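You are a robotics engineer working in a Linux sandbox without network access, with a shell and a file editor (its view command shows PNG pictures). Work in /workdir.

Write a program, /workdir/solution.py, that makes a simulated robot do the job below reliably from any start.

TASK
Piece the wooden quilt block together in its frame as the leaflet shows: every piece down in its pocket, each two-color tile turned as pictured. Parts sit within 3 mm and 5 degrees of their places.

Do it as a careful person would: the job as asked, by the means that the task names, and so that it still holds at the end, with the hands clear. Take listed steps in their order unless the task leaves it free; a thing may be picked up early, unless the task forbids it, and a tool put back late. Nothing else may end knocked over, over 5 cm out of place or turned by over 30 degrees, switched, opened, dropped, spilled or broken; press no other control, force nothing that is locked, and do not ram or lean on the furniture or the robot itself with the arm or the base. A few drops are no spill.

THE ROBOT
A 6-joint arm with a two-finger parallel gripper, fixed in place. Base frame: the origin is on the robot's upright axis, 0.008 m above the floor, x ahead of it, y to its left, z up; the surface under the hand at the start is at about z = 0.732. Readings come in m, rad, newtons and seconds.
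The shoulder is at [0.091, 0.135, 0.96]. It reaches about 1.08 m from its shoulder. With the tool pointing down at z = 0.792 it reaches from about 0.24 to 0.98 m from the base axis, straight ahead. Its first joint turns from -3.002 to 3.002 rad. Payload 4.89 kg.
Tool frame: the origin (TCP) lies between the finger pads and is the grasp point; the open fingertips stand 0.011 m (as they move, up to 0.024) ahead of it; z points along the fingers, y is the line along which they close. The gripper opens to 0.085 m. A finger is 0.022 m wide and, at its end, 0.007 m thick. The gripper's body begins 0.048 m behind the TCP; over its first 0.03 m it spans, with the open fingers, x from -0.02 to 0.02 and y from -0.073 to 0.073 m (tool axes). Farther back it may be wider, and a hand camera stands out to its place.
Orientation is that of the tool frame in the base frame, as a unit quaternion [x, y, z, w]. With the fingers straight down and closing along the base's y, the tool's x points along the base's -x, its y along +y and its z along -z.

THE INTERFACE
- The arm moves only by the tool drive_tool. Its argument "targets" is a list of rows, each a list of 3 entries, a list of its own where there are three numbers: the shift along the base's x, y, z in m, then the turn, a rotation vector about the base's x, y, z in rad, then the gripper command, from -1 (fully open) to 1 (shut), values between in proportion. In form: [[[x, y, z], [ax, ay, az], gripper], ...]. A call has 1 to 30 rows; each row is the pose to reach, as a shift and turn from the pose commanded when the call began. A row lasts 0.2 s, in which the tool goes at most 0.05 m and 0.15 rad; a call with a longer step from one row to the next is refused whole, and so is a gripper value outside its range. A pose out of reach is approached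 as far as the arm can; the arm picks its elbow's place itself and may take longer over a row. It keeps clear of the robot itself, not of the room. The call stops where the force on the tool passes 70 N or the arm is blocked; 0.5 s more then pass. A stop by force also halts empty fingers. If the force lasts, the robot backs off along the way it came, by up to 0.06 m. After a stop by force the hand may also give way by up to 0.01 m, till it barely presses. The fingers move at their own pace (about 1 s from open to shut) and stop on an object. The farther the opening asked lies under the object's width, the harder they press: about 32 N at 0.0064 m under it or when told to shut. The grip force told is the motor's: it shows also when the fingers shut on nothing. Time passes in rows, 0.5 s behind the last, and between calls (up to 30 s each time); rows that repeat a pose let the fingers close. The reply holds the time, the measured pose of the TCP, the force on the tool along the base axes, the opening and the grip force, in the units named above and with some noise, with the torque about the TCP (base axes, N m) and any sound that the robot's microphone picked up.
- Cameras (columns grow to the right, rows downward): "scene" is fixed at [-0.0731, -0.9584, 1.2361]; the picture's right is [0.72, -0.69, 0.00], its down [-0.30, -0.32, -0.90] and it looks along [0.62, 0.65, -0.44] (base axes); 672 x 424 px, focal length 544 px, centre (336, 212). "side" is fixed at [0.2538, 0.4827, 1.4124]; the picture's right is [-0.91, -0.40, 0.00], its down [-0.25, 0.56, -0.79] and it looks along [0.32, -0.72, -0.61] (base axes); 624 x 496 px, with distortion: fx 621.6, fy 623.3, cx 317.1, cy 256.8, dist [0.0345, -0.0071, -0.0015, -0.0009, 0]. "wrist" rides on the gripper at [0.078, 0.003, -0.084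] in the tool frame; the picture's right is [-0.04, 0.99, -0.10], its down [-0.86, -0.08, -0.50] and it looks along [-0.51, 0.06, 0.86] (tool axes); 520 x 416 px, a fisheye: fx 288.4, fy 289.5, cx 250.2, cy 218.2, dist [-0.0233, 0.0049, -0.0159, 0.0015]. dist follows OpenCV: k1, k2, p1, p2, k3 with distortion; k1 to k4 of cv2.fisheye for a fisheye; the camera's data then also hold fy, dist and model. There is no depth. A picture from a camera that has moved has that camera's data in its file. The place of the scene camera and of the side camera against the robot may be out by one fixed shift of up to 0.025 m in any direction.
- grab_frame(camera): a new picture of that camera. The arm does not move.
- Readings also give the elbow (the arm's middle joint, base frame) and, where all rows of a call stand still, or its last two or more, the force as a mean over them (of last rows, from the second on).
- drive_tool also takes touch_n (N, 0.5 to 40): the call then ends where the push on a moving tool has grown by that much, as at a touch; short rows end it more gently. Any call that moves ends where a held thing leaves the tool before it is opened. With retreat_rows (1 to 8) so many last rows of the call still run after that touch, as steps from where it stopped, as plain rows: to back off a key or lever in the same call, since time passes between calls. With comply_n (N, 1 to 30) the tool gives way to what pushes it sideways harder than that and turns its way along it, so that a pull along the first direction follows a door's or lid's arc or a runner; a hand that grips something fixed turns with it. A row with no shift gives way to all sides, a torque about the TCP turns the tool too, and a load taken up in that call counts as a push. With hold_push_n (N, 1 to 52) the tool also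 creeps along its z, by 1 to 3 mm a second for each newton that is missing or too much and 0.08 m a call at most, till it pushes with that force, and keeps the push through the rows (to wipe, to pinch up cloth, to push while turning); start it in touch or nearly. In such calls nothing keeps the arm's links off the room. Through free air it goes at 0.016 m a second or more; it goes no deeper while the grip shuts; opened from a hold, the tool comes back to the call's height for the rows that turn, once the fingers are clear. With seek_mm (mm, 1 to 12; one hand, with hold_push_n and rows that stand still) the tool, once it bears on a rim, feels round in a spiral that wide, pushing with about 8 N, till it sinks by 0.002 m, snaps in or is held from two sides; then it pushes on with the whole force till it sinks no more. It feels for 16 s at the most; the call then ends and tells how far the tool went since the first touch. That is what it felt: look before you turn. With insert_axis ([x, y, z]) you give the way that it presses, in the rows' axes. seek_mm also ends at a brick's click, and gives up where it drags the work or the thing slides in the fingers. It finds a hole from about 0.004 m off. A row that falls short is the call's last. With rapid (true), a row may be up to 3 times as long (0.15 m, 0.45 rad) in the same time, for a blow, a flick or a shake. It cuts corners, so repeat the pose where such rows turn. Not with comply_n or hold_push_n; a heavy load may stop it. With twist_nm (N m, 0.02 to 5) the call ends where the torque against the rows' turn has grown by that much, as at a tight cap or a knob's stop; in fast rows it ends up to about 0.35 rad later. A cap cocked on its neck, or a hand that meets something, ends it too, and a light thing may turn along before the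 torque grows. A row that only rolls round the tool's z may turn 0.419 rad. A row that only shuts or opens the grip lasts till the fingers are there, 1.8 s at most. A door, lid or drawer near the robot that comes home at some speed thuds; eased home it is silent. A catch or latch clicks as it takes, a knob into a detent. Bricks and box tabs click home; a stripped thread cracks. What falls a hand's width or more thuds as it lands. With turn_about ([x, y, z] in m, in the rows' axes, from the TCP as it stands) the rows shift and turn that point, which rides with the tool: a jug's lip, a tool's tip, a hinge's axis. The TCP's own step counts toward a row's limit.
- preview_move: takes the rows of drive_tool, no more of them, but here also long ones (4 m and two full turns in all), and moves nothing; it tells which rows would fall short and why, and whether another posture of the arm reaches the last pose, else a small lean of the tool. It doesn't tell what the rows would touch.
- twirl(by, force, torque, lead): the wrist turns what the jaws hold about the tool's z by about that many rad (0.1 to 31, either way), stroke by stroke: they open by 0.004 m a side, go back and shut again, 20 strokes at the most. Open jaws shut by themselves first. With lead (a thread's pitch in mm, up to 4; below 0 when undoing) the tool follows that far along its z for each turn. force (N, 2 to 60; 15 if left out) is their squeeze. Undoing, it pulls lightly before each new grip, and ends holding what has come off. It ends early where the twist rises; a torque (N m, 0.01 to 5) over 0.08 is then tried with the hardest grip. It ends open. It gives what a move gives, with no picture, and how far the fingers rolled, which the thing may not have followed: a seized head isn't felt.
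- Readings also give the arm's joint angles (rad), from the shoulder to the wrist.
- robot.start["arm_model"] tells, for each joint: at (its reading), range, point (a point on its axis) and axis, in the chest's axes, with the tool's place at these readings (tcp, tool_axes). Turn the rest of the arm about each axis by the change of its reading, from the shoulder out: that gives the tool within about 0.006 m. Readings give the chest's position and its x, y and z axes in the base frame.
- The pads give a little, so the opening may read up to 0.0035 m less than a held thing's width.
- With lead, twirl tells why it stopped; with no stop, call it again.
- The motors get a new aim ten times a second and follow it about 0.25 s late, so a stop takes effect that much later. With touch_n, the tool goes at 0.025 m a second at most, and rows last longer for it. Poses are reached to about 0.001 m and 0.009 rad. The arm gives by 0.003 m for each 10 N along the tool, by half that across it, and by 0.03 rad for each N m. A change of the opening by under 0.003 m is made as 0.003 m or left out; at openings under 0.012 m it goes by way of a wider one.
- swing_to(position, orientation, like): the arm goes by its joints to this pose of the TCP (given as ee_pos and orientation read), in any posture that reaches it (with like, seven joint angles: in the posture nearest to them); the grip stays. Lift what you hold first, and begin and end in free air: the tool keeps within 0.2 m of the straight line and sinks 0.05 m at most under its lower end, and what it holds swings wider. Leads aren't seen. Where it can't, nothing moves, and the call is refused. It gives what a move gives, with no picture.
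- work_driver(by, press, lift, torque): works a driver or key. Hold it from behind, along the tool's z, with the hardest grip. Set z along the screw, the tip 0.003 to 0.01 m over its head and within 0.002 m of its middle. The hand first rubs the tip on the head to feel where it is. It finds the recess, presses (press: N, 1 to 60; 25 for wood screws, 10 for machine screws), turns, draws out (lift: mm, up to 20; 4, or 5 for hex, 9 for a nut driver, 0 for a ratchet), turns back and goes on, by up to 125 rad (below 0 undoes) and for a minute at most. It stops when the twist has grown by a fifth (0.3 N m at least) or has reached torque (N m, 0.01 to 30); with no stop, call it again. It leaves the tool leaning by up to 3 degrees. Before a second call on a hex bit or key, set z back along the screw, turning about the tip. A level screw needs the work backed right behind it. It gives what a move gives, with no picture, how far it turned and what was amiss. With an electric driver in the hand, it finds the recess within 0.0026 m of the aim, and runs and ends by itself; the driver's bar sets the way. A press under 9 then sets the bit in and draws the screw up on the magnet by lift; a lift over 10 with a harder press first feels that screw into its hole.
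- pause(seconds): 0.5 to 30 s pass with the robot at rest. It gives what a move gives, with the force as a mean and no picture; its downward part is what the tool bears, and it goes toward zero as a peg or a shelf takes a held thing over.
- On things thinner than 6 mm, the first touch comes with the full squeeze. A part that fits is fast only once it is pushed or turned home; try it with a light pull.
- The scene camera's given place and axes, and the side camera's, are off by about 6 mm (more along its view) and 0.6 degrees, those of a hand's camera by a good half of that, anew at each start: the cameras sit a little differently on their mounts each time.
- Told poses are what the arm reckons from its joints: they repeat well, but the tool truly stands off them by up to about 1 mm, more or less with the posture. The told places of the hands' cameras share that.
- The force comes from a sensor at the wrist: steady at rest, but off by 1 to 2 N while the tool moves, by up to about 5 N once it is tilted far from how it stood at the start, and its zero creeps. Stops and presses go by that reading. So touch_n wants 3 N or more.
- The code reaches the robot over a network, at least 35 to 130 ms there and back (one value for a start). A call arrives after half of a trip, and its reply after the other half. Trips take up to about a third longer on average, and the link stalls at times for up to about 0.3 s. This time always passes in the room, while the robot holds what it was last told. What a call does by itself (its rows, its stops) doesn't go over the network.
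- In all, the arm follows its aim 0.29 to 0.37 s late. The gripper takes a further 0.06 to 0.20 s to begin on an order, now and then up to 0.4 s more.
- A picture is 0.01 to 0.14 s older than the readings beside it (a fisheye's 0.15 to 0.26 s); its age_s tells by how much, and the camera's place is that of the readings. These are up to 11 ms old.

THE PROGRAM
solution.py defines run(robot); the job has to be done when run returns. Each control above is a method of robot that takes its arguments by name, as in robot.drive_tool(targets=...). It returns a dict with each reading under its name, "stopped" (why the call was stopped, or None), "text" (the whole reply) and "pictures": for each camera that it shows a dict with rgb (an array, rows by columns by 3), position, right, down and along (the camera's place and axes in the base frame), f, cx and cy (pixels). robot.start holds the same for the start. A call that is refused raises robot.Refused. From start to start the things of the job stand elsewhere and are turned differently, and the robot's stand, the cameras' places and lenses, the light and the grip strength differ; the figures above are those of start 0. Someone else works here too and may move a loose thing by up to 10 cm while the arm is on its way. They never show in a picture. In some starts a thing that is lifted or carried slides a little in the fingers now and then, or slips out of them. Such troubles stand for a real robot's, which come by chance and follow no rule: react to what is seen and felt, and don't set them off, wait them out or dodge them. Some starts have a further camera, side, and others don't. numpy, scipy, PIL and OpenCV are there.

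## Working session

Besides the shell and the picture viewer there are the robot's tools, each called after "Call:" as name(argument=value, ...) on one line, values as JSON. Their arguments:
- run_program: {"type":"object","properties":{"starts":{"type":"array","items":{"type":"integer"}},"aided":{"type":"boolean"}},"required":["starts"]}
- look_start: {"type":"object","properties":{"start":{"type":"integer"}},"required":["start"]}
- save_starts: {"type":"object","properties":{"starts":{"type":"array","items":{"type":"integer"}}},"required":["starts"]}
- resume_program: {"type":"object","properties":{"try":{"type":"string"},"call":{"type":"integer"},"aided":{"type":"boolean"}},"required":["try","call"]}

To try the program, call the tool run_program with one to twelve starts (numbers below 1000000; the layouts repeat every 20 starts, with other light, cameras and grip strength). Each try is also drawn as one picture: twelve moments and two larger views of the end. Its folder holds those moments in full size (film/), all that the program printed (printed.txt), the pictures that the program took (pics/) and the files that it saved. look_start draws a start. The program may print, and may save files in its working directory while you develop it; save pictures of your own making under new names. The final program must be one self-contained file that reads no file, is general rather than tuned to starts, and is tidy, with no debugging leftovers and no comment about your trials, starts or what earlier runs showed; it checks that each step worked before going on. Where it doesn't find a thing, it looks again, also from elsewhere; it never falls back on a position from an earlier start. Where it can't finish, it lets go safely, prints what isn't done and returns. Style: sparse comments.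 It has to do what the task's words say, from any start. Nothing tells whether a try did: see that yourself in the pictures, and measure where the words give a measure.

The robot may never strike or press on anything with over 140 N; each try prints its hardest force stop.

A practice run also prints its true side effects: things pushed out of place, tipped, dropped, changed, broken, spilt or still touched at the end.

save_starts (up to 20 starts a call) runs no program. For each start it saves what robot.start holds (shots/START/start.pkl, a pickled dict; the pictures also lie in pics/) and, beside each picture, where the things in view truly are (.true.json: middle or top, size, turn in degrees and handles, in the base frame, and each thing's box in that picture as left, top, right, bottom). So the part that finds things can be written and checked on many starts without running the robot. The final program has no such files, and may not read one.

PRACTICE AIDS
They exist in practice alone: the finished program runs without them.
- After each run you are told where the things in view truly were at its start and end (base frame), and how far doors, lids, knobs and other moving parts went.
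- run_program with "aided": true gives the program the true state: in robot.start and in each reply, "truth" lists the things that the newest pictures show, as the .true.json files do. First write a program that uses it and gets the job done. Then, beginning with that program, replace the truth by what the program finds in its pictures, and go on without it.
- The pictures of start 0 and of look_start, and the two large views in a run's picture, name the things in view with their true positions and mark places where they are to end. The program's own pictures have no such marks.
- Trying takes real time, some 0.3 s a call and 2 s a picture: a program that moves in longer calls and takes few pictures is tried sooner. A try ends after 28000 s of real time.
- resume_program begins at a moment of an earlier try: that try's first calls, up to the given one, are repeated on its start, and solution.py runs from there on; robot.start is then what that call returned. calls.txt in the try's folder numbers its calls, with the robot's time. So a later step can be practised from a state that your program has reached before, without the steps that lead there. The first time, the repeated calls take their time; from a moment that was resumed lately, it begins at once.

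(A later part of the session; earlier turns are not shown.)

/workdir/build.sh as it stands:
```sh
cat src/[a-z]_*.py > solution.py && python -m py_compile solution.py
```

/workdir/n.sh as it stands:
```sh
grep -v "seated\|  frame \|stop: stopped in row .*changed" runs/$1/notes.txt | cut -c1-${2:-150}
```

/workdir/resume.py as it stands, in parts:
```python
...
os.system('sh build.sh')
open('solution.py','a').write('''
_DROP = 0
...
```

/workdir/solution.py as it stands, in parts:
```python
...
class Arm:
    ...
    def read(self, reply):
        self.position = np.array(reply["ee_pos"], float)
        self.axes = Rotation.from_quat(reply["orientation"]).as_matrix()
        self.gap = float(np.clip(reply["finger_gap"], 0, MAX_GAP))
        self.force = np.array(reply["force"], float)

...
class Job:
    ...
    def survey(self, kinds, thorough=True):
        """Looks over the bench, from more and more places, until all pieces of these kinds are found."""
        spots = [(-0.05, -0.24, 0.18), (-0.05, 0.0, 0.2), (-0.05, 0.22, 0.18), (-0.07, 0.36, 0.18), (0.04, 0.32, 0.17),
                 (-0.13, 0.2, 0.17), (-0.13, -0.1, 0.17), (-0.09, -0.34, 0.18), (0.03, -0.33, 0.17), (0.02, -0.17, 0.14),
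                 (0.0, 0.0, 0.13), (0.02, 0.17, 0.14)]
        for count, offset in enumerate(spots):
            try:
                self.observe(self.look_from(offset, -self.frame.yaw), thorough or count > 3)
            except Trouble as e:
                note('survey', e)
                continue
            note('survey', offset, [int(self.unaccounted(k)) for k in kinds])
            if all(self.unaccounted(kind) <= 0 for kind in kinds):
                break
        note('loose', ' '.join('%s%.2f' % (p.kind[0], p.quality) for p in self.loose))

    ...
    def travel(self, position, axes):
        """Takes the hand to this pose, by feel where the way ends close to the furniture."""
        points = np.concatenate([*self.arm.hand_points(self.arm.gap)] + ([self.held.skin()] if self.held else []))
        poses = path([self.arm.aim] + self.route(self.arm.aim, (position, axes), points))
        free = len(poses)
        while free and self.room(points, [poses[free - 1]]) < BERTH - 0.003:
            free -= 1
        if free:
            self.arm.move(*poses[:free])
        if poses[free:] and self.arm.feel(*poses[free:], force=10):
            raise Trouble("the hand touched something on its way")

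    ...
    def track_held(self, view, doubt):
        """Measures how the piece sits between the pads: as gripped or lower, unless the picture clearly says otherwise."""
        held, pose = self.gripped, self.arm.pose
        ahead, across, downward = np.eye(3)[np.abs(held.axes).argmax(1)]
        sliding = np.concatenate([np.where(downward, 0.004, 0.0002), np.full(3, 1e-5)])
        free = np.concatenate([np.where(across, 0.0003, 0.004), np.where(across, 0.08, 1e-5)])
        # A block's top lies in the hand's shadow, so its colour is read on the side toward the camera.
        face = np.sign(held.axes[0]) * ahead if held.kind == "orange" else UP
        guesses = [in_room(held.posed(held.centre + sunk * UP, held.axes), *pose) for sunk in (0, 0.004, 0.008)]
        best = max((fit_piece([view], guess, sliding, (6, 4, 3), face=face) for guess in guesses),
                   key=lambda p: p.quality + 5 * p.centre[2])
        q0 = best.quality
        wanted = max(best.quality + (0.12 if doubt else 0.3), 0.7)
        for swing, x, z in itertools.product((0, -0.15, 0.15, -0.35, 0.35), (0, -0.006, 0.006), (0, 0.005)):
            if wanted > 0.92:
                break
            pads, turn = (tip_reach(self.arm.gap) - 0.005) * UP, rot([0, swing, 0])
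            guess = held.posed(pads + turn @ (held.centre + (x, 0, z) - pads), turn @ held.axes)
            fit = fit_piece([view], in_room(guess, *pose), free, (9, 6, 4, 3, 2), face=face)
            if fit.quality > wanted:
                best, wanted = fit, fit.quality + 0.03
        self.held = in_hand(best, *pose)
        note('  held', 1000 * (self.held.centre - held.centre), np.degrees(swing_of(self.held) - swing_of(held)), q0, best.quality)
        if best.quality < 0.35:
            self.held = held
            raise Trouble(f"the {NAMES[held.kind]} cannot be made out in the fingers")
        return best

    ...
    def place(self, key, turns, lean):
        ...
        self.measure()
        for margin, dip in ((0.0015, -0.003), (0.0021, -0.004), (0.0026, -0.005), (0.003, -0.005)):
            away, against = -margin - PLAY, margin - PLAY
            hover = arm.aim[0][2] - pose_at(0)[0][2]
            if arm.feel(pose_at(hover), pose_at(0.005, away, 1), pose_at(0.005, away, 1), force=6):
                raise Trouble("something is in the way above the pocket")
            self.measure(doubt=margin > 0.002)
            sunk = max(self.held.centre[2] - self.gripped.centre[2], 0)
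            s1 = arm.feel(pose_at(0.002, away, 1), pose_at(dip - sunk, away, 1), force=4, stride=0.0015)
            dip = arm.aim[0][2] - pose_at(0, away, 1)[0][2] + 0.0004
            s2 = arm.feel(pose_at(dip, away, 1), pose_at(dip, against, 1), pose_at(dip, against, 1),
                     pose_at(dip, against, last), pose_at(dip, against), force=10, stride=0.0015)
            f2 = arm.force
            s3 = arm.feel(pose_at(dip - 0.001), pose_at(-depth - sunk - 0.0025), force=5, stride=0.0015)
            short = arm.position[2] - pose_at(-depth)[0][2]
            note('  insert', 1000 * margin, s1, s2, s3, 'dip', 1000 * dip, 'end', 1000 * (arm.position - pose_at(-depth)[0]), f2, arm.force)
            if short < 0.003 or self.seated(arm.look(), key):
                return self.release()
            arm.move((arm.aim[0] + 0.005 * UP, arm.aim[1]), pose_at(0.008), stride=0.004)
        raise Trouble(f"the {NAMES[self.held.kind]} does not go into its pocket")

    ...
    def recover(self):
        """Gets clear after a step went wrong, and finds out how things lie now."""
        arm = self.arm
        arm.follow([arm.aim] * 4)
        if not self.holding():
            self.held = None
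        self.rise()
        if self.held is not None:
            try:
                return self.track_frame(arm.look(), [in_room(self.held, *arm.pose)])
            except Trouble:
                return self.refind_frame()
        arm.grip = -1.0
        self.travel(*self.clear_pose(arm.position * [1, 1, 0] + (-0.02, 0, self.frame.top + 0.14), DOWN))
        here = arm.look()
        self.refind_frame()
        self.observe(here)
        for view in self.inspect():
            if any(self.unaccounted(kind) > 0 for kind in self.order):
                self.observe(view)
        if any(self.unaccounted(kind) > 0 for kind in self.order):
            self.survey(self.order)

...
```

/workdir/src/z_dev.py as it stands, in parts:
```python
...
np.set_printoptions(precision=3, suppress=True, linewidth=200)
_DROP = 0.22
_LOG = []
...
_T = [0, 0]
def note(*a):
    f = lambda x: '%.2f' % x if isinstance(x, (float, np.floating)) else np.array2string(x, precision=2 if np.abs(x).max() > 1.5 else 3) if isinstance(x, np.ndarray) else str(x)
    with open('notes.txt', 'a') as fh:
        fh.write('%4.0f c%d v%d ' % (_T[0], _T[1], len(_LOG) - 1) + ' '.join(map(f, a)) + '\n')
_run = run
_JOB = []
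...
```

```bash
cd /workdir && cat > final.py <<'EOF'
import re,glob
parts=[open(f).read().strip('\n') for f in sorted(glob.glob('src/[a-f]_*.py'))]
s='\n\n\n'.join(parts)+'\n'
s=s.replace('def note(*a):\n    pass\n\n\n','')
s=re.sub(r'(?m)^ *note\(.*\n','',s)
def sub(a,b):
    global s
    assert s.count(a)==1,(a,s.count(a))
    s=s.replace(a,b)
sub('        q0 = best.quality\n','')
sub('except Trouble as e:','except Trouble:')
sub('s1 = arm.feel','arm.feel'); sub('s2 = arm.feel','arm.feel'); sub('s3 = arm.feel','arm.feel')
sub('            f2 = arm.force\n','')
assert 'note(' not in s
open('solution.py','w').write(s)
EOF
python final.py && python -m py_compile solution.py && wc solution.py && (python -m pyflakes solution.py || true); awk 'length>128' solution.py | wc -l; grep -n "#" solution.py | cut -c1-170
sed -i 's/^_DROP = 0.22/_DROP = 0/' src/z_dev.py
```

```text
 1655 10422 85444 solution.py
0
9:# Proportions of the set in m; one scale factor for all of them is measured on the frame.
304:        # The marks along one edge share their errors, so together they count for little more than one.
321:        # Sides in deep shadow show no outline; then that of the top has to do.
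635:                # Pieces have play in their pockets; short normals make their errors count for less.
682:# The leaflet is an A3 sheet; places on it are (left, up) from the middle of its "from above" picture.
686:# The hue of each piece's icon, and the share of the icon that its colour fills.
688:# Room left to the wall, its shelf and the things at the bench's ends: boxes (ahead, left, up) from the leaflet's foot.
1025:    # Getting to know the scene
1169:    # Planning
1311:    # Handling
1413:        # A block's top lies in the hand's shadow, so its colour is read on the side toward the camera.
python3.13: No module named pyflakes
```

```bash
cd /workdir && cat > lint.py <<'EOF'
import ast,re
src=open('solution.py').read(); t=ast.parse(src)
names=[n.id for n in ast.walk(t) if isinstance(n,ast.Name) and isinstance(n.ctx,ast.Load)]+[n.attr for n in ast.walk(t) if isinstance(n,ast.Attribute) and isinstance(n.ctx,ast.Load)]
for n in ast.walk(t):
    if isinstance(n,(ast.FunctionDef,ast.ClassDef)) and n.name not in names and not n.name.startswith('__'): print('unused def',n.name)
    if isinstance(n,ast.Attribute) and isinstance(n.ctx,ast.Store) and n.attr not in names: print('unused attr',n.attr,n.lineno)
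    if isinstance(n,ast.FunctionDef):
        ld={m.id for m in ast.walk(n) if isinstance(m,ast.Name) and isinstance(m.ctx,ast.Load)}
        for m in ast.walk(n):
            if isinstance(m,ast.Name) and isinstance(m.ctx,ast.Store) and m.id not in ld and m.id!='_': print('unused var',m.id,m.lineno)
        for a in n.args.args:
            if a.arg not in ld and a.arg!='self': print('unused arg',n.name,a.arg)
for n in t.body:
    if isinstance(n,ast.Assign):
        for m in ast.walk(n):
            if isinstance(m,ast.Name) and isinstance(m.ctx,ast.Store) and m.id not in names: print('unused const',m.id)
EOF
python lint.py; sh build.sh; grep -n "_DROP =" solution.py
```

```text
unused def run
1689:_DROP = 0
```

Call:
run_program(starts=[40,41,42,43,44,45,46,47,48,49])

```text
start 40: the program ran to its end; ended at 773 s after 387 calls; force stops 0; side effects: none; picture: runs/013_start40/film.png
truly, at the start (base frame, m): quilt frame middle [0.586, -0.259, 0.748], turned -97.0 degrees; yellow middle tile middle [0.446, 0.065, 0.748], turned -29.0 degrees; green and cream tile middle [0.462, -0.033, 0.748], turned -107.0 degrees; red and cream tile middle [0.637, 0.033, 0.748], turned -177.0 degrees; blue border strip middle [0.549, -0.429, 0.748], turned -8.0 degrees; orange corner block middle [0.429, -0.45, 0.748], turned -140.0 degrees; green and cream tile middle [0.548, -0.084, 0.748], turned 13.0 degrees; red and cream tile middle [0.572, 0.093, 0.748], turned 58.0 degrees; blue border strip middle [0.513, -0.553, 0.748], turned 31.0 degrees; orange corner block middle [0.432, -0.381, 0.748], turned -111.0 degrees; green and cream tile middle [0.532, -0.001, 0.748], turned -157.0 degrees; red and cream tile middle [0.726, 0.126, 0.747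], turned 101.0 degrees; blue border strip middle [0.612, -0.551, 0.748], turned 93.0 degrees; orange corner block middle [0.453, -0.482, 0.748], turned 139.0 degrees; green and cream tile middle [0.668, -0.095, 0.748], turned -23.0 degrees; red and cream tile middle [0.72, 0.014, 0.748], turned 145.0 degrees
truly, at the end (base frame, m): quilt frame middle [0.586, -0.259, 0.748], turned -97.0 degrees; yellow middle tile middle [0.587, -0.26, 0.76], turned -7.0 degrees; green and cream tile middle [0.642, -0.266, 0.76], turned -97.0 degrees; red and cream tile middle [0.636, -0.322, 0.76], turned -97.0 degrees; blue border strip middle [0.574, -0.36, 0.76], turned -7.0 degrees; orange corner block middle [0.699, -0.17, 0.76], turned 174.0 degrees; green and cream tile middle [0.593, -0.203, 0.76], turned -7.0 degrees; red and cream tile middle [0.649, -0.209, 0.76], turned -7.0 degrees; blue border strip middle [0.598, -0.158, 0.76], turned -7.0 degrees; orange corner block middle [0.473, -0.348, 0.76], turned 173.0 degrees; green and cream tile middle [0.579, -0.315, 0.76], turned 173.0 degrees; red and cream tile middle [0.536, -0.197, 0.76], turned 84.0 degrees; blue border strip middle [0.687, -0.271, 0.76], turned -96.0 degrees; orange corner block middle [0.497, -0.147, 0.76], turned 173.0 degrees; green and cream tile middle [0.53, -0.252, 0.76], turned 84.0 degrees; red and cream tile middle [0.523, -0.309, 0.76], turned 173.0 degrees
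The quilt block is complete.

start 41: the program ran to its end; ended at 739 s after 387 calls; force stops 0; side effects: none; picture: runs/013_start41/film.png
truly, at the start (base frame, m): quilt frame middle [0.588, -0.167, 0.751], turned -93.0 degrees; yellow middle tile middle [0.583, 0.0, 0.751], turned -58.0 degrees; red and cream tile middle [0.696, 0.083, 0.751], turned -150.0 degrees; green and cream tile middle [0.735, 0.212, 0.751], turned -130.0 degrees; blue border strip middle [0.491, -0.441, 0.751], turned 98.0 degrees; orange corner block middle [0.498, -0.31, 0.751], turned 85.0 degrees; red and cream tile middle [0.627, 0.066, 0.751], turned -11.0 degrees; green and cream tile middle [0.427, 0.088, 0.751], turned 138.0 degrees; blue border strip middle [0.559, -0.493, 0.751], turned 117.0 degrees; orange corner block middle [0.428, -0.406, 0.751], turned -101.0 degrees; red and cream tile middle [0.56, 0.214, 0.751], turned -39.0 degrees; green and cream tile middle [0.687, -0.005, 0.751], turned -174.0 degrees; blue border strip middle [0.61, -0.45, 0.751], turned 91.0 degrees; orange corner block middle [0.609, -0.329, 0.751], turned -78.0 degrees; red and cream tile middle [0.421, -0.136, 0.751], turned -122.0 degrees; green and cream tile middle [0.506, 0.096, 0.751], turned -156.0 degrees
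truly, at the end (base frame, m): quilt frame middle [0.587, -0.168, 0.751], turned -93.0 degrees; yellow middle tile middle [0.587, -0.168, 0.762], turned -93.0 degrees; red and cream tile middle [0.642, -0.17, 0.762], turned -93.0 degrees; green and cream tile middle [0.64, -0.226, 0.762], turned -93.0 degrees; blue border strip middle [0.582, -0.268, 0.762], turned 177.0 degrees; orange corner block middle [0.683, -0.273, 0.762], turned -3.0 degrees; red and cream tile middle [0.589, -0.112, 0.762], turned -3.0 degrees; green and cream tile middle [0.646, -0.115, 0.762], turned -3.0 degrees; blue border strip middle [0.593, -0.068, 0.762], turned 177.0 degrees; orange corner block middle [0.693, -0.073, 0.762], turned -93.0 degrees; red and cream tile middle [0.531, -0.164, 0.762], turned 87.0 degrees; green and cream tile middle [0.528, -0.221, 0.762], turned 177.0 degrees; blue border strip middle [0.687, -0.173, 0.762], turned -93.0 degrees; orange corner block middle [0.492, -0.062, 0.762], turned -93.0 degrees; red and cream tile middle [0.583, -0.223, 0.762], turned 177.0 degrees; green and cream tile middle [0.534, -0.109, 0.762], turned 87.0 degrees
The quilt block is complete.

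start 42: the program ran to its end; ended at 798 s after 398 calls; force stops 0; side effects: none; picture: runs/013_start42/film.png
truly, at the start (base frame, m): quilt frame middle [0.508, -0.094, 0.752], turned -102.0 degrees; yellow middle tile middle [0.529, 0.338, 0.748], turned 72.0 degrees; green and cream tile middle [0.542, 0.186, 0.752], turned 21.0 degrees; red and cream tile middle [0.462, 0.237, 0.752], turned 111.0 degrees; blue border strip middle [0.451, -0.345, 0.752], turned 91.0 degrees; orange corner block middle [0.376, -0.238, 0.752], turned -21.0 degrees; green and cream tile middle [0.396, 0.306, 0.752], turned 30.0 degrees; red and cream tile middle [0.509, 0.104, 0.752], turned 159.0 degrees; blue border strip middle [0.496, -0.361, 0.752], turned 102.0 degrees; orange corner block middle [0.407, -0.331, 0.752], turned -70.0 degrees; green and cream tile middle [0.709, 0.233, 0.744], turned -139.0 degrees; red and cream tile middle [0.363, 0.182, 0.752], turned -21.0 degrees; blue border strip middle [0.556, -0.352, 0.752], turned 97.0 degrees; orange corner block middle [0.38, -0.366, 0.752], turned 137.0 degrees; green and cream tile middle [0.47, 0.299, 0.752], turned 114.0 degrees; red and cream tile middle [0.325, -0.056, 0.749], turned -78.0 degrees
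truly, at the end (base frame, m): quilt frame middle [0.507, -0.094, 0.752], turned -101.0 degrees; yellow middle tile middle [0.507, -0.094, 0.763], turned 79.0 degrees; green and cream tile middle [0.559, -0.104, 0.763], turned -101.0 degrees; red and cream tile middle [0.465, -0.031, 0.763], turned 79.0 degrees; blue border strip middle [0.488, -0.189, 0.763], turned 169.0 degrees; orange corner block middle [0.432, 0.019, 0.763], turned -11.0 degrees; green and cream tile middle [0.455, -0.084, 0.763], turned 79.0 degrees; red and cream tile middle [0.444, -0.136, 0.763], turned 169.0 degrees; blue border strip middle [0.526, 0.0, 0.763], turned 168.0 degrees; orange corner block middle [0.621, -0.02, 0.763], turned -102.0 degrees; green and cream tile middle [0.496, -0.146, 0.763], turned 169.0 degrees; red and cream tile middle [0.57, -0.052, 0.763], turned -11.0 degrees; blue border strip middle [0.601, -0.113, 0.763], turned -101.0 degrees; orange corner block middle [0.394, -0.169, 0.763], turned 169.0 degrees; green and cream tile middle [0.518, -0.042, 0.763], turned -11.0 degrees; red and cream tile middle [0.548, -0.157, 0.763], turned -101.0 degrees
The quilt block is complete.

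start 43: the program ran to its end; ended at 816 s after 425 calls; force stops 0; side effects: none; picture: runs/013_start43/film.png
truly, at the start (base frame, m): quilt frame middle [0.647, -0.146, 0.749], turned -98.0 degrees; yellow middle tile middle [0.481, 0.135, 0.747], turned -172.0 degrees; green and cream tile middle [0.633, 0.222, 0.749], turned 149.0 degrees; red and cream tile middle [0.498, 0.21, 0.749], turned -39.0 degrees; blue border strip middle [0.572, -0.395, 0.749], turned 82.0 degrees; orange corner block middle [0.539, -0.349, 0.749], turned -96.0 degrees; green and cream tile middle [0.59, 0.054, 0.749], turned -146.0 degrees; red and cream tile middle [0.625, 0.156, 0.749], turned -41.0 degrees; blue border strip middle [0.61, -0.412, 0.749], turned 80.0 degrees; orange corner block middle [0.486, -0.188, 0.749], turned -138.0 degrees; green and cream tile middle [0.861, 0.135, 0.741], turned 65.0 degrees; red and cream tile middle [0.781, 0.27, 0.746], turned -29.0 degrees; blue border strip middle [0.681, -0.408, 0.749], turned 83.0 degrees; orange corner block middle [0.496, -0.444, 0.749], turned -109.0 degrees; green and cream tile middle [0.568, 0.24, 0.749], turned 177.0 degrees; red and cream tile middle [0.511, 0.056, 0.749], turned 103.0 degrees
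truly, at the end (base frame, m): quilt frame middle [0.646, -0.146, 0.749], turned -97.0 degrees; yellow middle tile middle [0.646, -0.146, 0.761], turned 173.0 degrees; green and cream tile middle [0.59, -0.139, 0.761], turned 83.0 degrees; red and cream tile middle [0.695, -0.21, 0.761], turned -97.0 degrees; blue border strip middle [0.659, -0.045, 0.761], turned -7.0 degrees; orange corner block middle [0.761, -0.058, 0.761], turned -97.0 degrees; green and cream tile middle [0.702, -0.153, 0.761], turned -97.0 degrees; red and cream tile middle [0.711, -0.097, 0.761], turned -7.0 degrees; blue border strip middle [0.748, -0.16, 0.761], turned 83.0 degrees; orange corner block middle [0.734, -0.261, 0.761], turned -97.0 degrees; green and cream tile middle [0.654, -0.09, 0.761], turned -7.0 degrees; red and cream tile middle [0.582, -0.196, 0.761], turned 173.0 degrees; blue border strip middle [0.543, -0.133, 0.761], turned 83.0 degrees; orange corner block middle [0.53, -0.234, 0.761], turned -97.0 degrees; green and cream tile middle [0.639, -0.202, 0.761], turned 173.0 degrees; red and cream tile middle [0.597, -0.082, 0.761], turned 83.0 degrees
Trying again: the piece slipped out of the fingers
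Trying again: the piece slipped out of the fingers
The quilt block is complete.

start 44: the program ran to its end; ended at 816 s after 401 calls; force stops 0; side effects: none; picture: runs/013_start44/film.png
truly, at the start (base frame, m): quilt frame middle [0.644, -0.133, 0.763], turned -94.0 degrees; yellow middle tile middle [0.521, 0.03, 0.763], turned -25.0 degrees; red and cream tile middle [0.533, 0.197, 0.763], turned -31.0 degrees; green and cream tile middle [0.579, 0.067, 0.763], turned -176.0 degrees; blue border strip middle [0.64, -0.28, 0.763], turned 0.0 degrees; orange corner block middle [0.517, -0.313, 0.763], turned 103.0 degrees; red and cream tile middle [0.553, 0.129, 0.763], turned -146.0 degrees; green and cream tile middle [0.71, 0.28, 0.755], turned -12.0 degrees; blue border strip middle [0.64, -0.385, 0.763], turned 87.0 degrees; orange corner block middle [0.506, -0.374, 0.763], turned 94.0 degrees; red and cream tile middle [0.647, 0.145, 0.763], turned -174.0 degrees; green and cream tile middle [0.813, 0.165, 0.759], turned 105.0 degrees; blue border strip middle [0.697, -0.381, 0.763], turned -106.0 degrees; orange corner block middle [0.514, -0.425, 0.763], turned -82.0 degrees; red and cream tile middle [0.703, 0.167, 0.763], turned -163.0 degrees; green and cream tile middle [0.782, 0.275, 0.755], turned 156.0 degrees
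truly, at the end (base frame, m): quilt frame middle [0.643, -0.133, 0.763], turned -94.0 degrees; yellow middle tile middle [0.644, -0.133, 0.774], turned -4.0 degrees; red and cream tile middle [0.646, -0.08, 0.774], turned -4.0 degrees; green and cream tile middle [0.7, -0.082, 0.774], turned -4.0 degrees; blue border strip middle [0.638, -0.229, 0.774], turned -3.0 degrees; orange corner block middle [0.553, -0.031, 0.774], turned 87.0 degrees; red and cream tile middle [0.59, -0.129, 0.774], turned 86.0 degrees; green and cream tile middle [0.694, -0.19, 0.774], turned -94.0 degrees; blue border strip middle [0.547, -0.127, 0.774], turned 86.0 degrees; orange corner block middle [0.541, -0.223, 0.774], turned 87.0 degrees; red and cream tile middle [0.696, -0.136, 0.774], turned -94.0 degrees; green and cream tile middle [0.592, -0.077, 0.774], turned 86.0 degrees; blue border strip middle [0.74, -0.139, 0.774], turned -94.0 degrees; orange corner block middle [0.745, -0.043, 0.774], turned -93.0 degrees; red and cream tile middle [0.64, -0.186, 0.774], turned 176.0 degrees; green and cream tile middle [0.586, -0.183, 0.774], turned 177.0 degrees
Trying again: the green tile looks different from close by
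The quilt block is complete.

start 45: the program ran to its end; ended at 827 s after 408 calls; force stops 0; side effects: none; picture: runs/013_start45/film.png
truly, at the start (base frame, m): quilt frame middle [0.613, -0.252, 0.753], turned 88.0 degrees; yellow middle tile middle [0.538, -0.049, 0.753], turned 5.0 degrees; green and cream tile middle [0.613, 0.004, 0.753], turned 178.0 degrees; red and cream tile middle [0.616, 0.137, 0.745], turned 125.0 degrees; blue border strip middle [0.535, -0.535, 0.753], turned 80.0 degrees; orange corner block middle [0.733, -0.416, 0.753], turned 61.0 degrees; green and cream tile middle [0.518, 0.129, 0.749], turned -53.0 degrees; red and cream tile middle [0.601, -0.088, 0.753], turned 81.0 degrees; blue border strip middle [0.579, -0.552, 0.753], turned -97.0 degrees; orange corner block middle [0.619, -0.406, 0.753], turned -169.0 degrees; green and cream tile middle [0.802, -0.014, 0.749], turned -71.0 degrees; red and cream tile middle [0.69, 0.011, 0.753], turned -138.0 degrees; blue border strip middle [0.641, -0.518, 0.753], turned -101.0 degrees; orange corner block middle [0.477, -0.494, 0.753], turned -150.0 degrees; green and cream tile middle [0.695, 0.093, 0.753], turned -94.0 degrees; red and cream tile middle [0.701, -0.09, 0.753], turned 78.0 degrees
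truly, at the end (base frame, m): quilt frame middle [0.612, -0.252, 0.753], turned 88.0 degrees; yellow middle tile middle [0.613, -0.252, 0.765], turned -2.0 degrees; green and cream tile middle [0.61, -0.313, 0.765], turned 178.0 degrees; red and cream tile middle [0.553, -0.19, 0.765], turned 88.0 degrees; blue border strip middle [0.609, -0.362, 0.765], turned -2.0 degrees; orange corner block middle [0.505, -0.139, 0.765], turned 88.0 degrees; green and cream tile middle [0.673, -0.254, 0.765], turned -92.0 degrees; red and cream tile middle [0.549, -0.311, 0.765], turned 178.0 degrees; blue border strip middle [0.616, -0.143, 0.765], turned 178.0 degrees; orange corner block middle [0.726, -0.146, 0.765], turned -92.0 degrees; green and cream tile middle [0.552, -0.25, 0.765], turned 88.0 degrees; red and cream tile middle [0.672, -0.316, 0.765], turned -92.0 degrees; blue border strip middle [0.503, -0.249, 0.765], turned -92.0 degrees; orange corner block middle [0.719, -0.366, 0.765], turned 178.0 degrees; green and cream tile middle [0.615, -0.192, 0.765], turned -2.0 degrees; red and cream tile middle [0.675, -0.193, 0.765], turned -2.0 degrees
Trying again: the strip looks different from close by
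The quilt block is complete.

start 46: the program ran to its end; ended at 747 s after 380 calls; force stops 0; side effects: none; picture: runs/013_start46/film.png
truly, at the start (base frame, m): quilt frame middle [0.461, -0.304, 0.764], turned -97.0 degrees; yellow middle tile middle [0.396, -0.006, 0.764], turned -104.0 degrees; red and cream tile middle [0.349, 0.119, 0.761], turned -19.0 degrees; green and cream tile middle [0.326, -0.015, 0.764], turned -81.0 degrees; blue border strip middle [0.363, -0.57, 0.764], turned 92.0 degrees; orange corner block middle [0.322, -0.444, 0.764], turned 166.0 degrees; red and cream tile middle [0.42, -0.093, 0.764], turned 37.0 degrees; green and cream tile middle [0.561, -0.029, 0.764], turned -4.0 degrees; blue border strip middle [0.424, -0.564, 0.764], turned -94.0 degrees; orange corner block middle [0.299, -0.534, 0.764], turned 118.0 degrees; red and cream tile middle [0.552, -0.128, 0.764], turned 142.0 degrees; green and cream tile middle [0.423, 0.059, 0.764], turned -10.0 degrees; blue border strip middle [0.478, -0.547, 0.764], turned -93.0 degrees; orange corner block middle [0.313, -0.568, 0.764], turned 83.0 degrees; red and cream tile middle [0.617, 0.026, 0.764], turned -129.0 degrees; green and cream tile middle [0.32, -0.117, 0.764], turned -1.0 degrees
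truly, at the end (base frame, m): quilt frame middle [0.46, -0.304, 0.764], turned -97.0 degrees; yellow middle tile middle [0.461, -0.303, 0.776], turned -97.0 degrees; red and cream tile middle [0.519, -0.31, 0.776], turned -97.0 degrees; green and cream tile middle [0.513, -0.369, 0.776], turned -97.0 degrees; blue border strip middle [0.472, -0.198, 0.776], turned 173.0 degrees; orange corner block middle [0.342, -0.397, 0.776], turned 83.0 degrees; red and cream tile middle [0.468, -0.246, 0.776], turned -7.0 degrees; green and cream tile middle [0.408, -0.238, 0.776], turned 83.0 degrees; blue border strip middle [0.565, -0.317, 0.776], turned -97.0 degrees; orange corner block middle [0.554, -0.422, 0.776], turned 173.0 degrees; red and cream tile middle [0.454, -0.362, 0.776], turned 173.0 degrees; green and cream tile middle [0.394, -0.356, 0.776], turned 173.0 degrees; blue border strip middle [0.354, -0.292, 0.776], turned -97.0 degrees; orange corner block middle [0.579, -0.211, 0.776], turned 83.0 degrees; red and cream tile middle [0.402, -0.297, 0.776], turned 83.0 degrees; green and cream tile middle [0.527, -0.252, 0.776], turned -7.0 degrees
The quilt block is complete.

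start 47: the program ran to its end; ended at 802 s after 409 calls; force stops 0; side effects: none; picture: runs/013_start47/film.png
truly, at the start (base frame, m): quilt frame middle [0.63, -0.193, 0.758], turned -93.0 degrees; yellow middle tile middle [0.642, 0.213, 0.751], turned -9.0 degrees; green and cream tile middle [0.559, 0.111, 0.758], turned 138.0 degrees; red and cream tile middle [0.492, 0.151, 0.758], turned -125.0 degrees; blue border strip middle [0.533, -0.441, 0.758], turned 99.0 degrees; orange corner block middle [0.463, -0.286, 0.758], turned 100.0 degrees; green and cream tile middle [0.675, 0.126, 0.758], turned -179.0 degrees; red and cream tile middle [0.64, 0.001, 0.758], turned 123.0 degrees; blue border strip middle [0.582, -0.453, 0.758], turned 102.0 degrees; orange corner block middle [0.477, -0.382, 0.758], turned -70.0 degrees; green and cream tile middle [0.796, 0.187, 0.755], turned -114.0 degrees; red and cream tile middle [0.531, 0.22, 0.755], turned 137.0 degrees; blue border strip middle [0.664, -0.429, 0.758], turned 86.0 degrees; orange corner block middle [0.48, -0.434, 0.758], turned 46.0 degrees; green and cream tile middle [0.482, -0.04, 0.758], turned -14.0 degrees; red and cream tile middle [0.481, 0.031, 0.758], turned 142.0 degrees
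truly, at the end (base frame, m): quilt frame middle [0.629, -0.194, 0.758], turned -93.0 degrees; yellow middle tile middle [0.629, -0.194, 0.77], turned -93.0 degrees; green and cream tile middle [0.625, -0.251, 0.77], turned 177.0 degrees; red and cream tile middle [0.683, -0.255, 0.77], turned -93.0 degrees; blue border strip middle [0.733, -0.2, 0.77], turned -93.0 degrees; orange corner block middle [0.531, -0.085, 0.771], turned -3.0 degrees; green and cream tile middle [0.571, -0.19, 0.77], turned 87.0 degrees; red and cream tile middle [0.69, -0.14, 0.77], turned -3.0 degrees; blue border strip middle [0.634, -0.09, 0.77], turned 177.0 degrees; orange corner block middle [0.727, -0.303, 0.77], turned -94.0 degrees; green and cream tile middle [0.686, -0.197, 0.77], turned -93.0 degrees; red and cream tile middle [0.574, -0.132, 0.77], turned 87.0 degrees; blue border strip middle [0.622, -0.297, 0.77], turned -3.0 degrees; orange corner block middle [0.519, -0.291, 0.77], turned 87.0 degrees; green and cream tile middle [0.632, -0.136, 0.77], turned -3.0 degrees; red and cream tile middle [0.567, -0.248, 0.77], turned 177.0 degrees
Trying again: the piece slipped out of the fingers
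The quilt block is complete.

start 48: the program ran to its end; ended at 747 s after 389 calls; force stops 0; side effects: none; picture: runs/013_start48/film.png
truly, at the start (base frame, m): quilt frame middle [0.564, -0.192, 0.754], turned -94.0 degrees; yellow middle tile middle [0.531, 0.224, 0.746], turned 30.0 degrees; green and cream tile middle [0.454, 0.028, 0.754], turned -170.0 degrees; red and cream tile middle [0.367, 0.153, 0.754], turned 76.0 degrees; blue border strip middle [0.525, -0.455, 0.754], turned -108.0 degrees; orange corner block middle [0.45, -0.338, 0.754], turned -144.0 degrees; green and cream tile middle [0.579, 0.088, 0.754], turned -49.0 degrees; red and cream tile middle [0.626, -0.024, 0.754], turned -89.0 degrees; blue border strip middle [0.591, -0.412, 0.754], turned -88.0 degrees; orange corner block middle [0.466, -0.439, 0.754], turned -139.0 degrees; green and cream tile middle [0.522, -0.026, 0.754], turned 100.0 degrees; red and cream tile middle [0.664, 0.09, 0.754], turned 36.0 degrees; blue border strip middle [0.658, -0.429, 0.754], turned 98.0 degrees; orange corner block middle [0.487, -0.343, 0.754], turned 12.0 degrees; green and cream tile middle [0.473, 0.137, 0.754], turned 85.0 degrees; red and cream tile middle [0.453, 0.219, 0.746], turned 99.0 degrees
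truly, at the end (base frame, m): quilt frame middle [0.563, -0.192, 0.754], turned -94.0 degrees; yellow middle tile middle [0.563, -0.192, 0.765], turned 86.0 degrees; green and cream tile middle [0.559, -0.248, 0.765], turned 176.0 degrees; red and cream tile middle [0.503, -0.245, 0.765], turned 176.0 degrees; blue border strip middle [0.462, -0.186, 0.765], turned -94.0 degrees; orange corner block middle [0.656, -0.299, 0.765], turned 177.0 degrees; green and cream tile middle [0.618, -0.195, 0.765], turned -94.0 degrees; red and cream tile middle [0.615, -0.252, 0.765], turned -94.0 degrees; blue border strip middle [0.663, -0.199, 0.765], turned 86.0 degrees; orange corner block middle [0.67, -0.099, 0.765], turned 176.0 degrees; green and cream tile middle [0.566, -0.137, 0.765], turned -4.0 degrees; red and cream tile middle [0.51, -0.133, 0.765], turned 86.0 degrees; blue border strip middle [0.569, -0.092, 0.765], turned 176.0 degrees; orange corner block middle [0.468, -0.086, 0.765], turned -4.0 degrees; green and cream tile middle [0.507, -0.189, 0.765], turned 86.0 degrees; red and cream tile middle [0.622, -0.14, 0.765], turned -4.0 degrees
The quilt block is complete.

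start 49: the program ran to its end; ended at 805 s after 413 calls; force stops 0; side effects: none; picture: runs/013_start49/film.png
truly, at the start (base frame, m): quilt frame middle [0.489, -0.141, 0.751], turned -97.0 degrees; yellow middle tile middle [0.355, 0.13, 0.751], turned -3.0 degrees; green and cream tile middle [0.507, 0.104, 0.751], turned -47.0 degrees; red and cream tile middle [0.408, 0.237, 0.751], turned 75.0 degrees; blue border strip middle [0.383, -0.413, 0.751], turned 74.0 degrees; orange corner block middle [0.344, -0.298, 0.751], turned 60.0 degrees; green and cream tile middle [0.481, 0.195, 0.751], turned -19.0 degrees; red and cream tile middle [0.474, 0.031, 0.751], turned -22.0 degrees; blue border strip middle [0.438, -0.417, 0.751], turned -98.0 degrees; orange corner block middle [0.334, -0.336, 0.751], turned -28.0 degrees; green and cream tile middle [0.606, 0.048, 0.751], turned 116.0 degrees; red and cream tile middle [0.613, 0.134, 0.751], turned -52.0 degrees; blue border strip middle [0.485, -0.432, 0.751], turned 84.0 degrees; orange corner block middle [0.324, -0.433, 0.751], turned -43.0 degrees; green and cream tile middle [0.648, 0.203, 0.751], turned 100.0 degrees; red and cream tile middle [0.318, -0.081, 0.75], turned -165.0 degrees
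truly, at the end (base frame, m): quilt frame middle [0.488, -0.141, 0.751], turned -97.0 degrees; yellow middle tile middle [0.488, -0.14, 0.764], turned -7.0 degrees; green and cream tile middle [0.548, -0.147, 0.764], turned -97.0 degrees; red and cream tile middle [0.434, -0.073, 0.764], turned 83.0 degrees; blue border strip middle [0.379, -0.128, 0.764], turned 83.0 degrees; orange corner block middle [0.392, -0.019, 0.764], turned 83.0 degrees; green and cream tile middle [0.495, -0.081, 0.764], turned -7.0 degrees; red and cream tile middle [0.556, -0.087, 0.764], turned -7.0 degrees; blue border strip middle [0.501, -0.032, 0.764], turned 173.0 degrees; orange corner block middle [0.61, -0.045, 0.764], turned -97.0 degrees; green and cream tile middle [0.481, -0.201, 0.764], turned 173.0 degrees; red and cream tile middle [0.542, -0.209, 0.764], turned -97.0 degrees; blue border strip middle [0.475, -0.249, 0.764], turned -7.0 degrees; orange corner block middle [0.366, -0.237, 0.764], turned -7.0 degrees; green and cream tile middle [0.428, -0.133, 0.764], turned 83.0 degrees; red and cream tile middle [0.42, -0.194, 0.764], turned 173.0 degrees
Trying again: the green tile looks different from close by
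The quilt block is complete.
```

View /workdir/runs/013_start43/film.png

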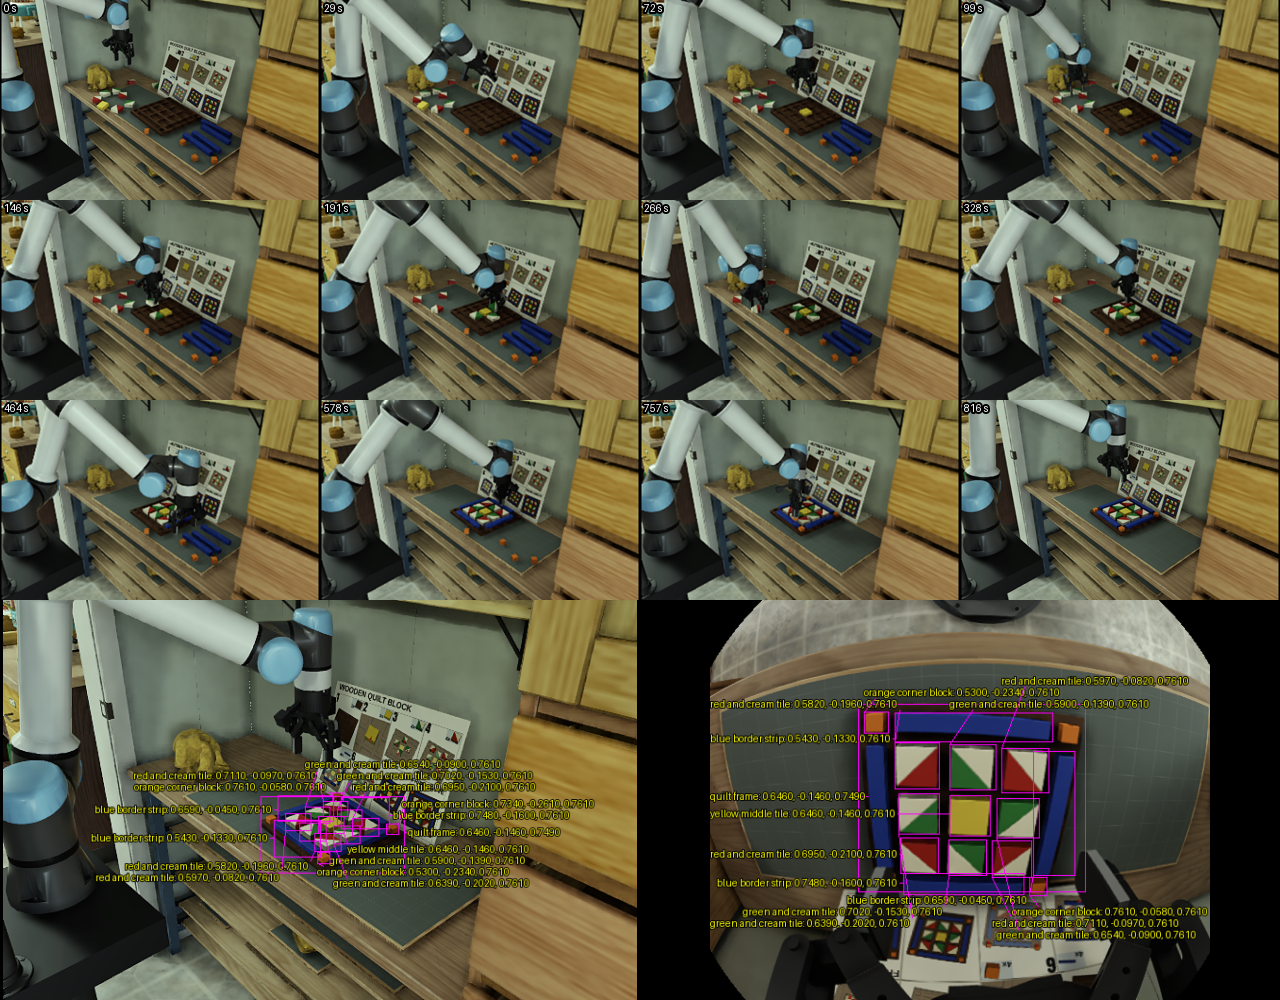

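```bash
cd /workdir; ls runs/013_start43 runs/013_start43/film; cat stat.sh; sh stat.sh 013 | cut -c1-220 | head -70
```

```text
runs/013_start43:
calls.txt
film
film.png
log.pkl
notes.txt
pics
printed.txt
solution.py

runs/013_start43/film:
00_0s.png
01_29s.png
02_72s.png
03_99s.png
04_146s.png
05_191s.png
06_266s.png
07_328s.png
08_464s.png
09_578s.png
10_757s.png
11_816s.png
# usage: stat.sh NNN
for d in runs/$1_start*; do
python - $d <<'PY'
import sys,re,numpy as np
d=sys.argv[1]; T=open(d+'/notes.txt').read()
p=[float(x) for x in re.findall(r'press \(.*?\) \w+ (\S+)',T)]
e=[float(x.split()[2]) for x in re.findall(r'insert .*? end \[(.*?)\]',T)]
m=re.findall(r'insert (\S+) (\w+) (\w+) (\w+)',T)
h=[(float(a.split()[2]),float(q)) for a,q in re.findall(r'held \[(.*?)\] \S+ \S+ (\S+)',T)]
print(d[5:],'press %.1f..%.1f'%(min(p),max(p)),'end %.1f..%.1f'%(min(e),max(e)),'retries',sum(x[0]!='1.50' for x in m),'s1',sum(x[1]=='True' for x in m),'s2',sum(x[2]=='True' for x in m),'notouch',sum(x[3]=='False' for x in m),'sunk>2:',sum(z>2 for z,q in h),'minq',min(q for z,q in h),re.findall(r'inspect (.*)',T)[-1])
PY
done
013_start40 press 0.1..0.4 end -0.4..2.0 retries 0 s1 0 s2 0 notouch 0 sunk>2: 0 minq 0.77 17 yyy yyy yyy yyy yyy yyy yyy yyy yyy y?? y?? ?yy ?yy y?? yyy ?y? ?yy
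013_start41 press 0.4..0.9 end -0.4..1.5 retries 0 s1 0 s2 0 notouch 0 sunk>2: 0 minq 0.67 17 yyy yyy yyy yyy yyy yyy yyy yyy yyy yyy yyy yyy ?yy yyy yyy yyy ?yy
013_start42 press 0.1..0.9 end -0.0..2.1 retries 0 s1 0 s2 0 notouch 0 sunk>2: 0 minq 0.83 17 yyy yyy yyy yyy yyy yyy yyy yyy yyy yyy y?y ?yy yyy yyy yyy ?yy yyy
013_start43 press 0.6..1.3 end -0.9..2.0 retries 0 s1 1 s2 0 notouch 0 sunk>2: 2 minq 0.78 17 yyy yyy yyy yyy yyy yyy yyy yyy yyy yyy y?y ?yy ?yy yyy yyy ?yy yyy
013_start44 press 0.5..1.1 end -0.1..0.7 retries 0 s1 1 s2 0 notouch 0 sunk>2: 5 minq 0.83 17 yyy yyy yyy yyy yyy yyy yyy yyy yyy y?? y?? yyy ?yy yy? yyy yyy ?yy
013_start45 press 0.9..1.2 end -6.5..1.6 retries 0 s1 0 s2 0 notouch 0 sunk>2: 3 minq 0.59 17 yyy yyy yyy yyy yyy yyy yyy yyy ?yy yy? yyy ?yy ?yy yyy yyy yyy ?yy
013_start46 press 0.5..1.0 end -0.4..1.8 retries 0 s1 2 s2 0 notouch 0 sunk>2: 4 minq 0.62 17 yyy yyy yyy yyy yyy yyy yyy yyy yyy y?y y?? ?yy ?yy y?y yyy ?yy ?yy
013_start47 press -0.1..7.1 end -0.2..2.2 retries 0 s1 3 s2 0 notouch 0 sunk>2: 6 minq 0.68 17 yny yyy yyy yyy yyy yyy yyy yyy ?yy yy? y?? yyy ?yy yny yyy yyy ?yy
013_start48 press 0.5..1.0 end -0.4..1.1 retries 0 s1 2 s2 0 notouch 0 sunk>2: 5 minq 0.69 17 yyy yyy yyy yyy yyy yyy yyy yyy yyy y?y y?? ?yy ?yy y?y yyy ?yy ?yy
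013_start49 press 0.4..0.9 end -1.7..0.9 retries 0 s1 0 s2 0 notouch 1 sunk>2: 1 minq 0.83 17 yyy yyy yyy yyy yyy yyy yyy yyy ?yy y?? y?? ?yy ?yy y?? yyy ?yy ?yy
```

```bash
cd /workdir && sh n.sh 013_start47 170 | grep -B8 -A14 "TROUBLE" | head -70; echo; sh n.sh 013_start45 170 | grep -B7 -A3 -- "-6\.[45][0-9]*\]"; echo; for s in 44 45 49; do sh n.sh 013_start$s 170 | grep -B4 -A8 "TROUBLE"; echo; done
```

```text
 704 c353 v91   insert 1.50 False False True dip -2.47 end [ 0.346 -0.214  0.437] [-3.9 -0.2 -0.6] [-0.3  0.5  0.5]
 713 c358 v92   press (-2, -2) True 0.24 0.00 0.00
 717 c361 v93 pick orange [ 0.462 -0.285  0.758] [-0.17  -0.577  0.174] 1.00
 721 c364 v94   gauge -1.27 3.96 0.96 0.88
 721 c364 v94   exact z 0.00 tilt 0.00 0.88 yaw 9.81 swing 0.00 risk 0.00 cost 0.05
 726 c366 v94   gap 19.90 20.02 off [ 0.46  -0.158  0.289] [-1.   0.3  0.7]
 726 c366 v94 place (-2, 2) 0 0.00 -3.62
 731 c367 v94     stop: stopped in row 22: the held thing left the tool; the commanded pose is now the measured one [] [-1.0, 0.0, -0.2]
 731 c367 v94 TROUBLE the piece slipped out of the fingers
 738 c373 v96 refind 0.98 [ 0.628 -0.194  0.767 -0.06   1.001]
 751 c381 v99   press (-2, 2) True 7.13 0.00 0.00
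 753 c382 v99 inspect 16 yny yyy yyy yyy yyy yyy yyy yyy ?yy yy? y?? ?yy ?yy yyy yyy yyy ?yy
 757 c384 v100 pick orange [ 0.53  -0.082  0.774] [-0.    -0.021 -0.336] 0.80
 762 c387 v101   gauge -17.00 28.13 1.00 0.44
 762 c387 v101   exact z 16.42 tilt 28.13 1.00 yaw 84.29 swing -0.17 risk 1.48 cost 2.08
 768 c389 v101   gap 19.10 20.02 off [-0.095 -0.027  0.169] [-0.3  0.1  0.8]
 768 c389 v101 place (-2, 2) 0 0.00 -3.51
 772 c391 v102   held [ 0.652 -0.014  0.191] 0.00 1.00 1.00
 775 c393 v103   held [ 0.678 -0.011  0.062] 0.00 0.94 0.94
 783 c396 v103   insert 1.50 False False True dip -2.53 end [0.16 0.53 2.21] [-3.1  0.3  0. ] [-0.9  0.9  0.3]
 792 c401 v104   press (-2, 2) True 1.23 0.00 0.00
 800 c408 v107 inspect 17 yny yyy yyy yyy yyy yyy yyy yyy ?yy yy? y?? yyy ?yy yny yyy yyy ?yy
 802 c409 v107 END 17 real 867.76 cpu 51.33


 306 c149 v42   press (-1, 1) True 0.79 0.00 0.00
 311 c152 v43 pick green [0.782 0.275 0.758] [ 0.19  0.73 -1.79] 0.98
 316 c155 v44   gauge 8.96 0.86 0.00 0.00
 316 c155 v44   exact z -8.96 tilt 0.00 0.00 yaw -23.43 swing -0.00 risk 0.14 cost 0.18
 316 c155 v44 TROUBLE the green tile looks different from close by
 326 c161 v46 refind 0.95 [ 0.644 -0.133  0.772 -0.063  0.924]
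 333 c167 v49 inspect 6 nnn yyy yyy yyy yyy yyy nnn yyy nnn n?? n?? nnn ?nn nn? nnn nnn ?nn
 337 c169 v50 pick green [0.857 0.266 0.76 ] [ 3.53 -0.45 -3.16] 0.98
 342 c172 v51   gauge 7.82 1.11 0.98 0.98
 342 c172 v51   exact z -7.82 tilt 0.00 0.98 yaw -26.86 swing 0.00 risk 0.10 cost 0.15
 348 c174 v51   gap 40.80 40.67 off [-0.091  0.227  0.358] [-0.2 -0.1  0.6]
 348 c174 v51 place (-1, -1) 0 0.00 -3.66
 356 c177 v52   held [-0.019 -0.107  0.253] -0.00 1.00 1.00

 433 c212 v57   press (-1, 1) True 1.04 0.00 -90.00
 442 c216 v58 pick blue [ 0.579 -0.552  0.752] [ 0.081 -0.129 -0.433] 0.96
 447 c219 v59   gauge 13.12 5.90 0.43 0.28
 447 c219 v59   exact z -12.09 tilt 5.90 0.43 yaw 83.03 swing 0.00 risk 0.00 cost 0.21
 447 c219 v59 TROUBLE the strip looks different from close by
 457 c225 v61 refind 0.93 [ 0.612 -0.253  0.762 -0.033  1.057]
 465 c231 v64 inspect 9 yyy yyy yyy yyy yyy yyy yyy yyy ?yy nn? nnn ?nn ?nn nnn nnn ?nn ?nn
 469 c233 v65 pick blue [ 0.534 -0.536  0.753] [ 0.44  0.38 -1.57] 1.00
 473 c236 v66   gauge -0.45 0.86 1.00 1.00
 473 c236 v66   exact z 0.00 tilt 0.00 1.00 yaw 80.42 swing 0.00 risk 0.00 cost 0.20
 479 c238 v66   gap 21.10 21.13 off [ 0.201  0.241 -0.048] [-0.9  0.6  1.6]
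 479 c238 v66 place (0, -2) 0 0.00 -1.83
 484 c240 v67   held [-0.079  0.087 -0.17 ] 0.00 0.82 0.82

  91 c46 v17   press (0, 0) True 0.46 0.00 0.00
  95 c49 v18 pick green [0.605 0.048 0.752] [ 0.746 -0.317 -0.821] 0.97
 100 c52 v19   gauge -12.29 2.30 0.06 0.05
 100 c52 v19   exact z 12.29 tilt 0.00 0.05 yaw 25.98 swing -0.00 risk 0.14 cost 0.20
 100 c52 v19 TROUBLE the green tile looks different from close by
 108 c58 v21 refind 0.98 [ 0.488 -0.141  0.761 -0.119  1.054]
 114 c64 v24 inspect 1 nnn nnn nnn nnn yyy nnn nnn nnn ?nn n?? nn? ?nn ?nn n?? nnn ?nn ?nn
 117 c66 v25 pick green [0.48  0.195 0.751] [ 0.732 -0.248 -0.274] 0.96
 122 c69 v26   gauge 0.15 1.82 0.93 0.89
 122 c69 v26   exact z -0.00 tilt 0.00 0.89 yaw -18.99 swing -0.00 risk 0.00 cost 0.03
 127 c71 v26   gap 46.40 46.37 off [-0.284 -0.213  0.084] [-0.7  0.3  0.1]
 127 c71 v26 place (0, 1) 2 0.00 -6.85
 132 c73 v27   held [0.01  0.044 0.498] -0.00 0.93 0.93
```

```bash
cd /workdir && sh n.sh 013_start45 170 | grep -B6 -A2 "insert.*-6\.[45]" | cut -c1-160; cat > ends.py <<'EOF'
import sys,glob,cv2,numpy as np
run=sys.argv[1]; tiles=[]
for d in sorted(glob.glob(f'runs/{run}_start*'),key=lambda d:int(d.split('start')[1])):
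    p=sorted(glob.glob(d+'/pics/*wrist.png'),key=lambda f:int(f.split('/')[-1].split('_')[0]))[-3]
    im=cv2.imread(p).astype(np.float32); im=np.uint8(255*np.clip(im/np.percentile(im,99.5),0,1)**0.8)[20:380,80:440]
    im=np.ascontiguousarray(im); cv2.putText(im,d.split('_')[-1],(5,18),0,0.6,(0,255,255),2); tiles.append(im)
while len(tiles)%4: tiles.append(0*tiles[0])
cv2.imwrite(f'ends_{run}.png',np.vstack([np.hstack(tiles[i:i+4]) for i in range(0,len(tiles),4)]))
EOF
ls runs/013_start45/pics | tail -4; ls runs/013_start45/pics | wc -l; python ends.py 013
```

```text
 601 c298 v81   gauge -0.68 1.59 1.00 1.00
 601 c298 v81   exact z 0.00 tilt 0.00 1.00 yaw 78.75 swing 0.00 risk 0.00 cost 0.38
 606 c300 v81   gap 21.10 21.13 off [ 0.385 -0.022 -0.257] [-0.7  0.3  0.9]
 606 c300 v81 place (-2, 0) 1 0.00 88.15
 613 c303 v82   held [-0.073  0.148 -0.01 ] -0.00 0.78 0.78
 615 c305 v83   held [-0.12 -0.26  6.85] 0.00 0.65 0.65
 625 c308 v83   insert 1.50 False False True dip -9.22 end [ 0.56 -0.3  -6.5 ] [-0.4  1.2  0.1] [-0.2  0.6  0.3]
 634 c313 v84   press (-2, 0) True 1.24 0.00 90.00
 640 c316 v85 pick orange [ 0.476 -0.493  0.75 ] [ 2.25 -1.22 -0.01] 1.00
456_wrist.json
456_wrist.png
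458_wrist.json
458_wrist.png
224
```

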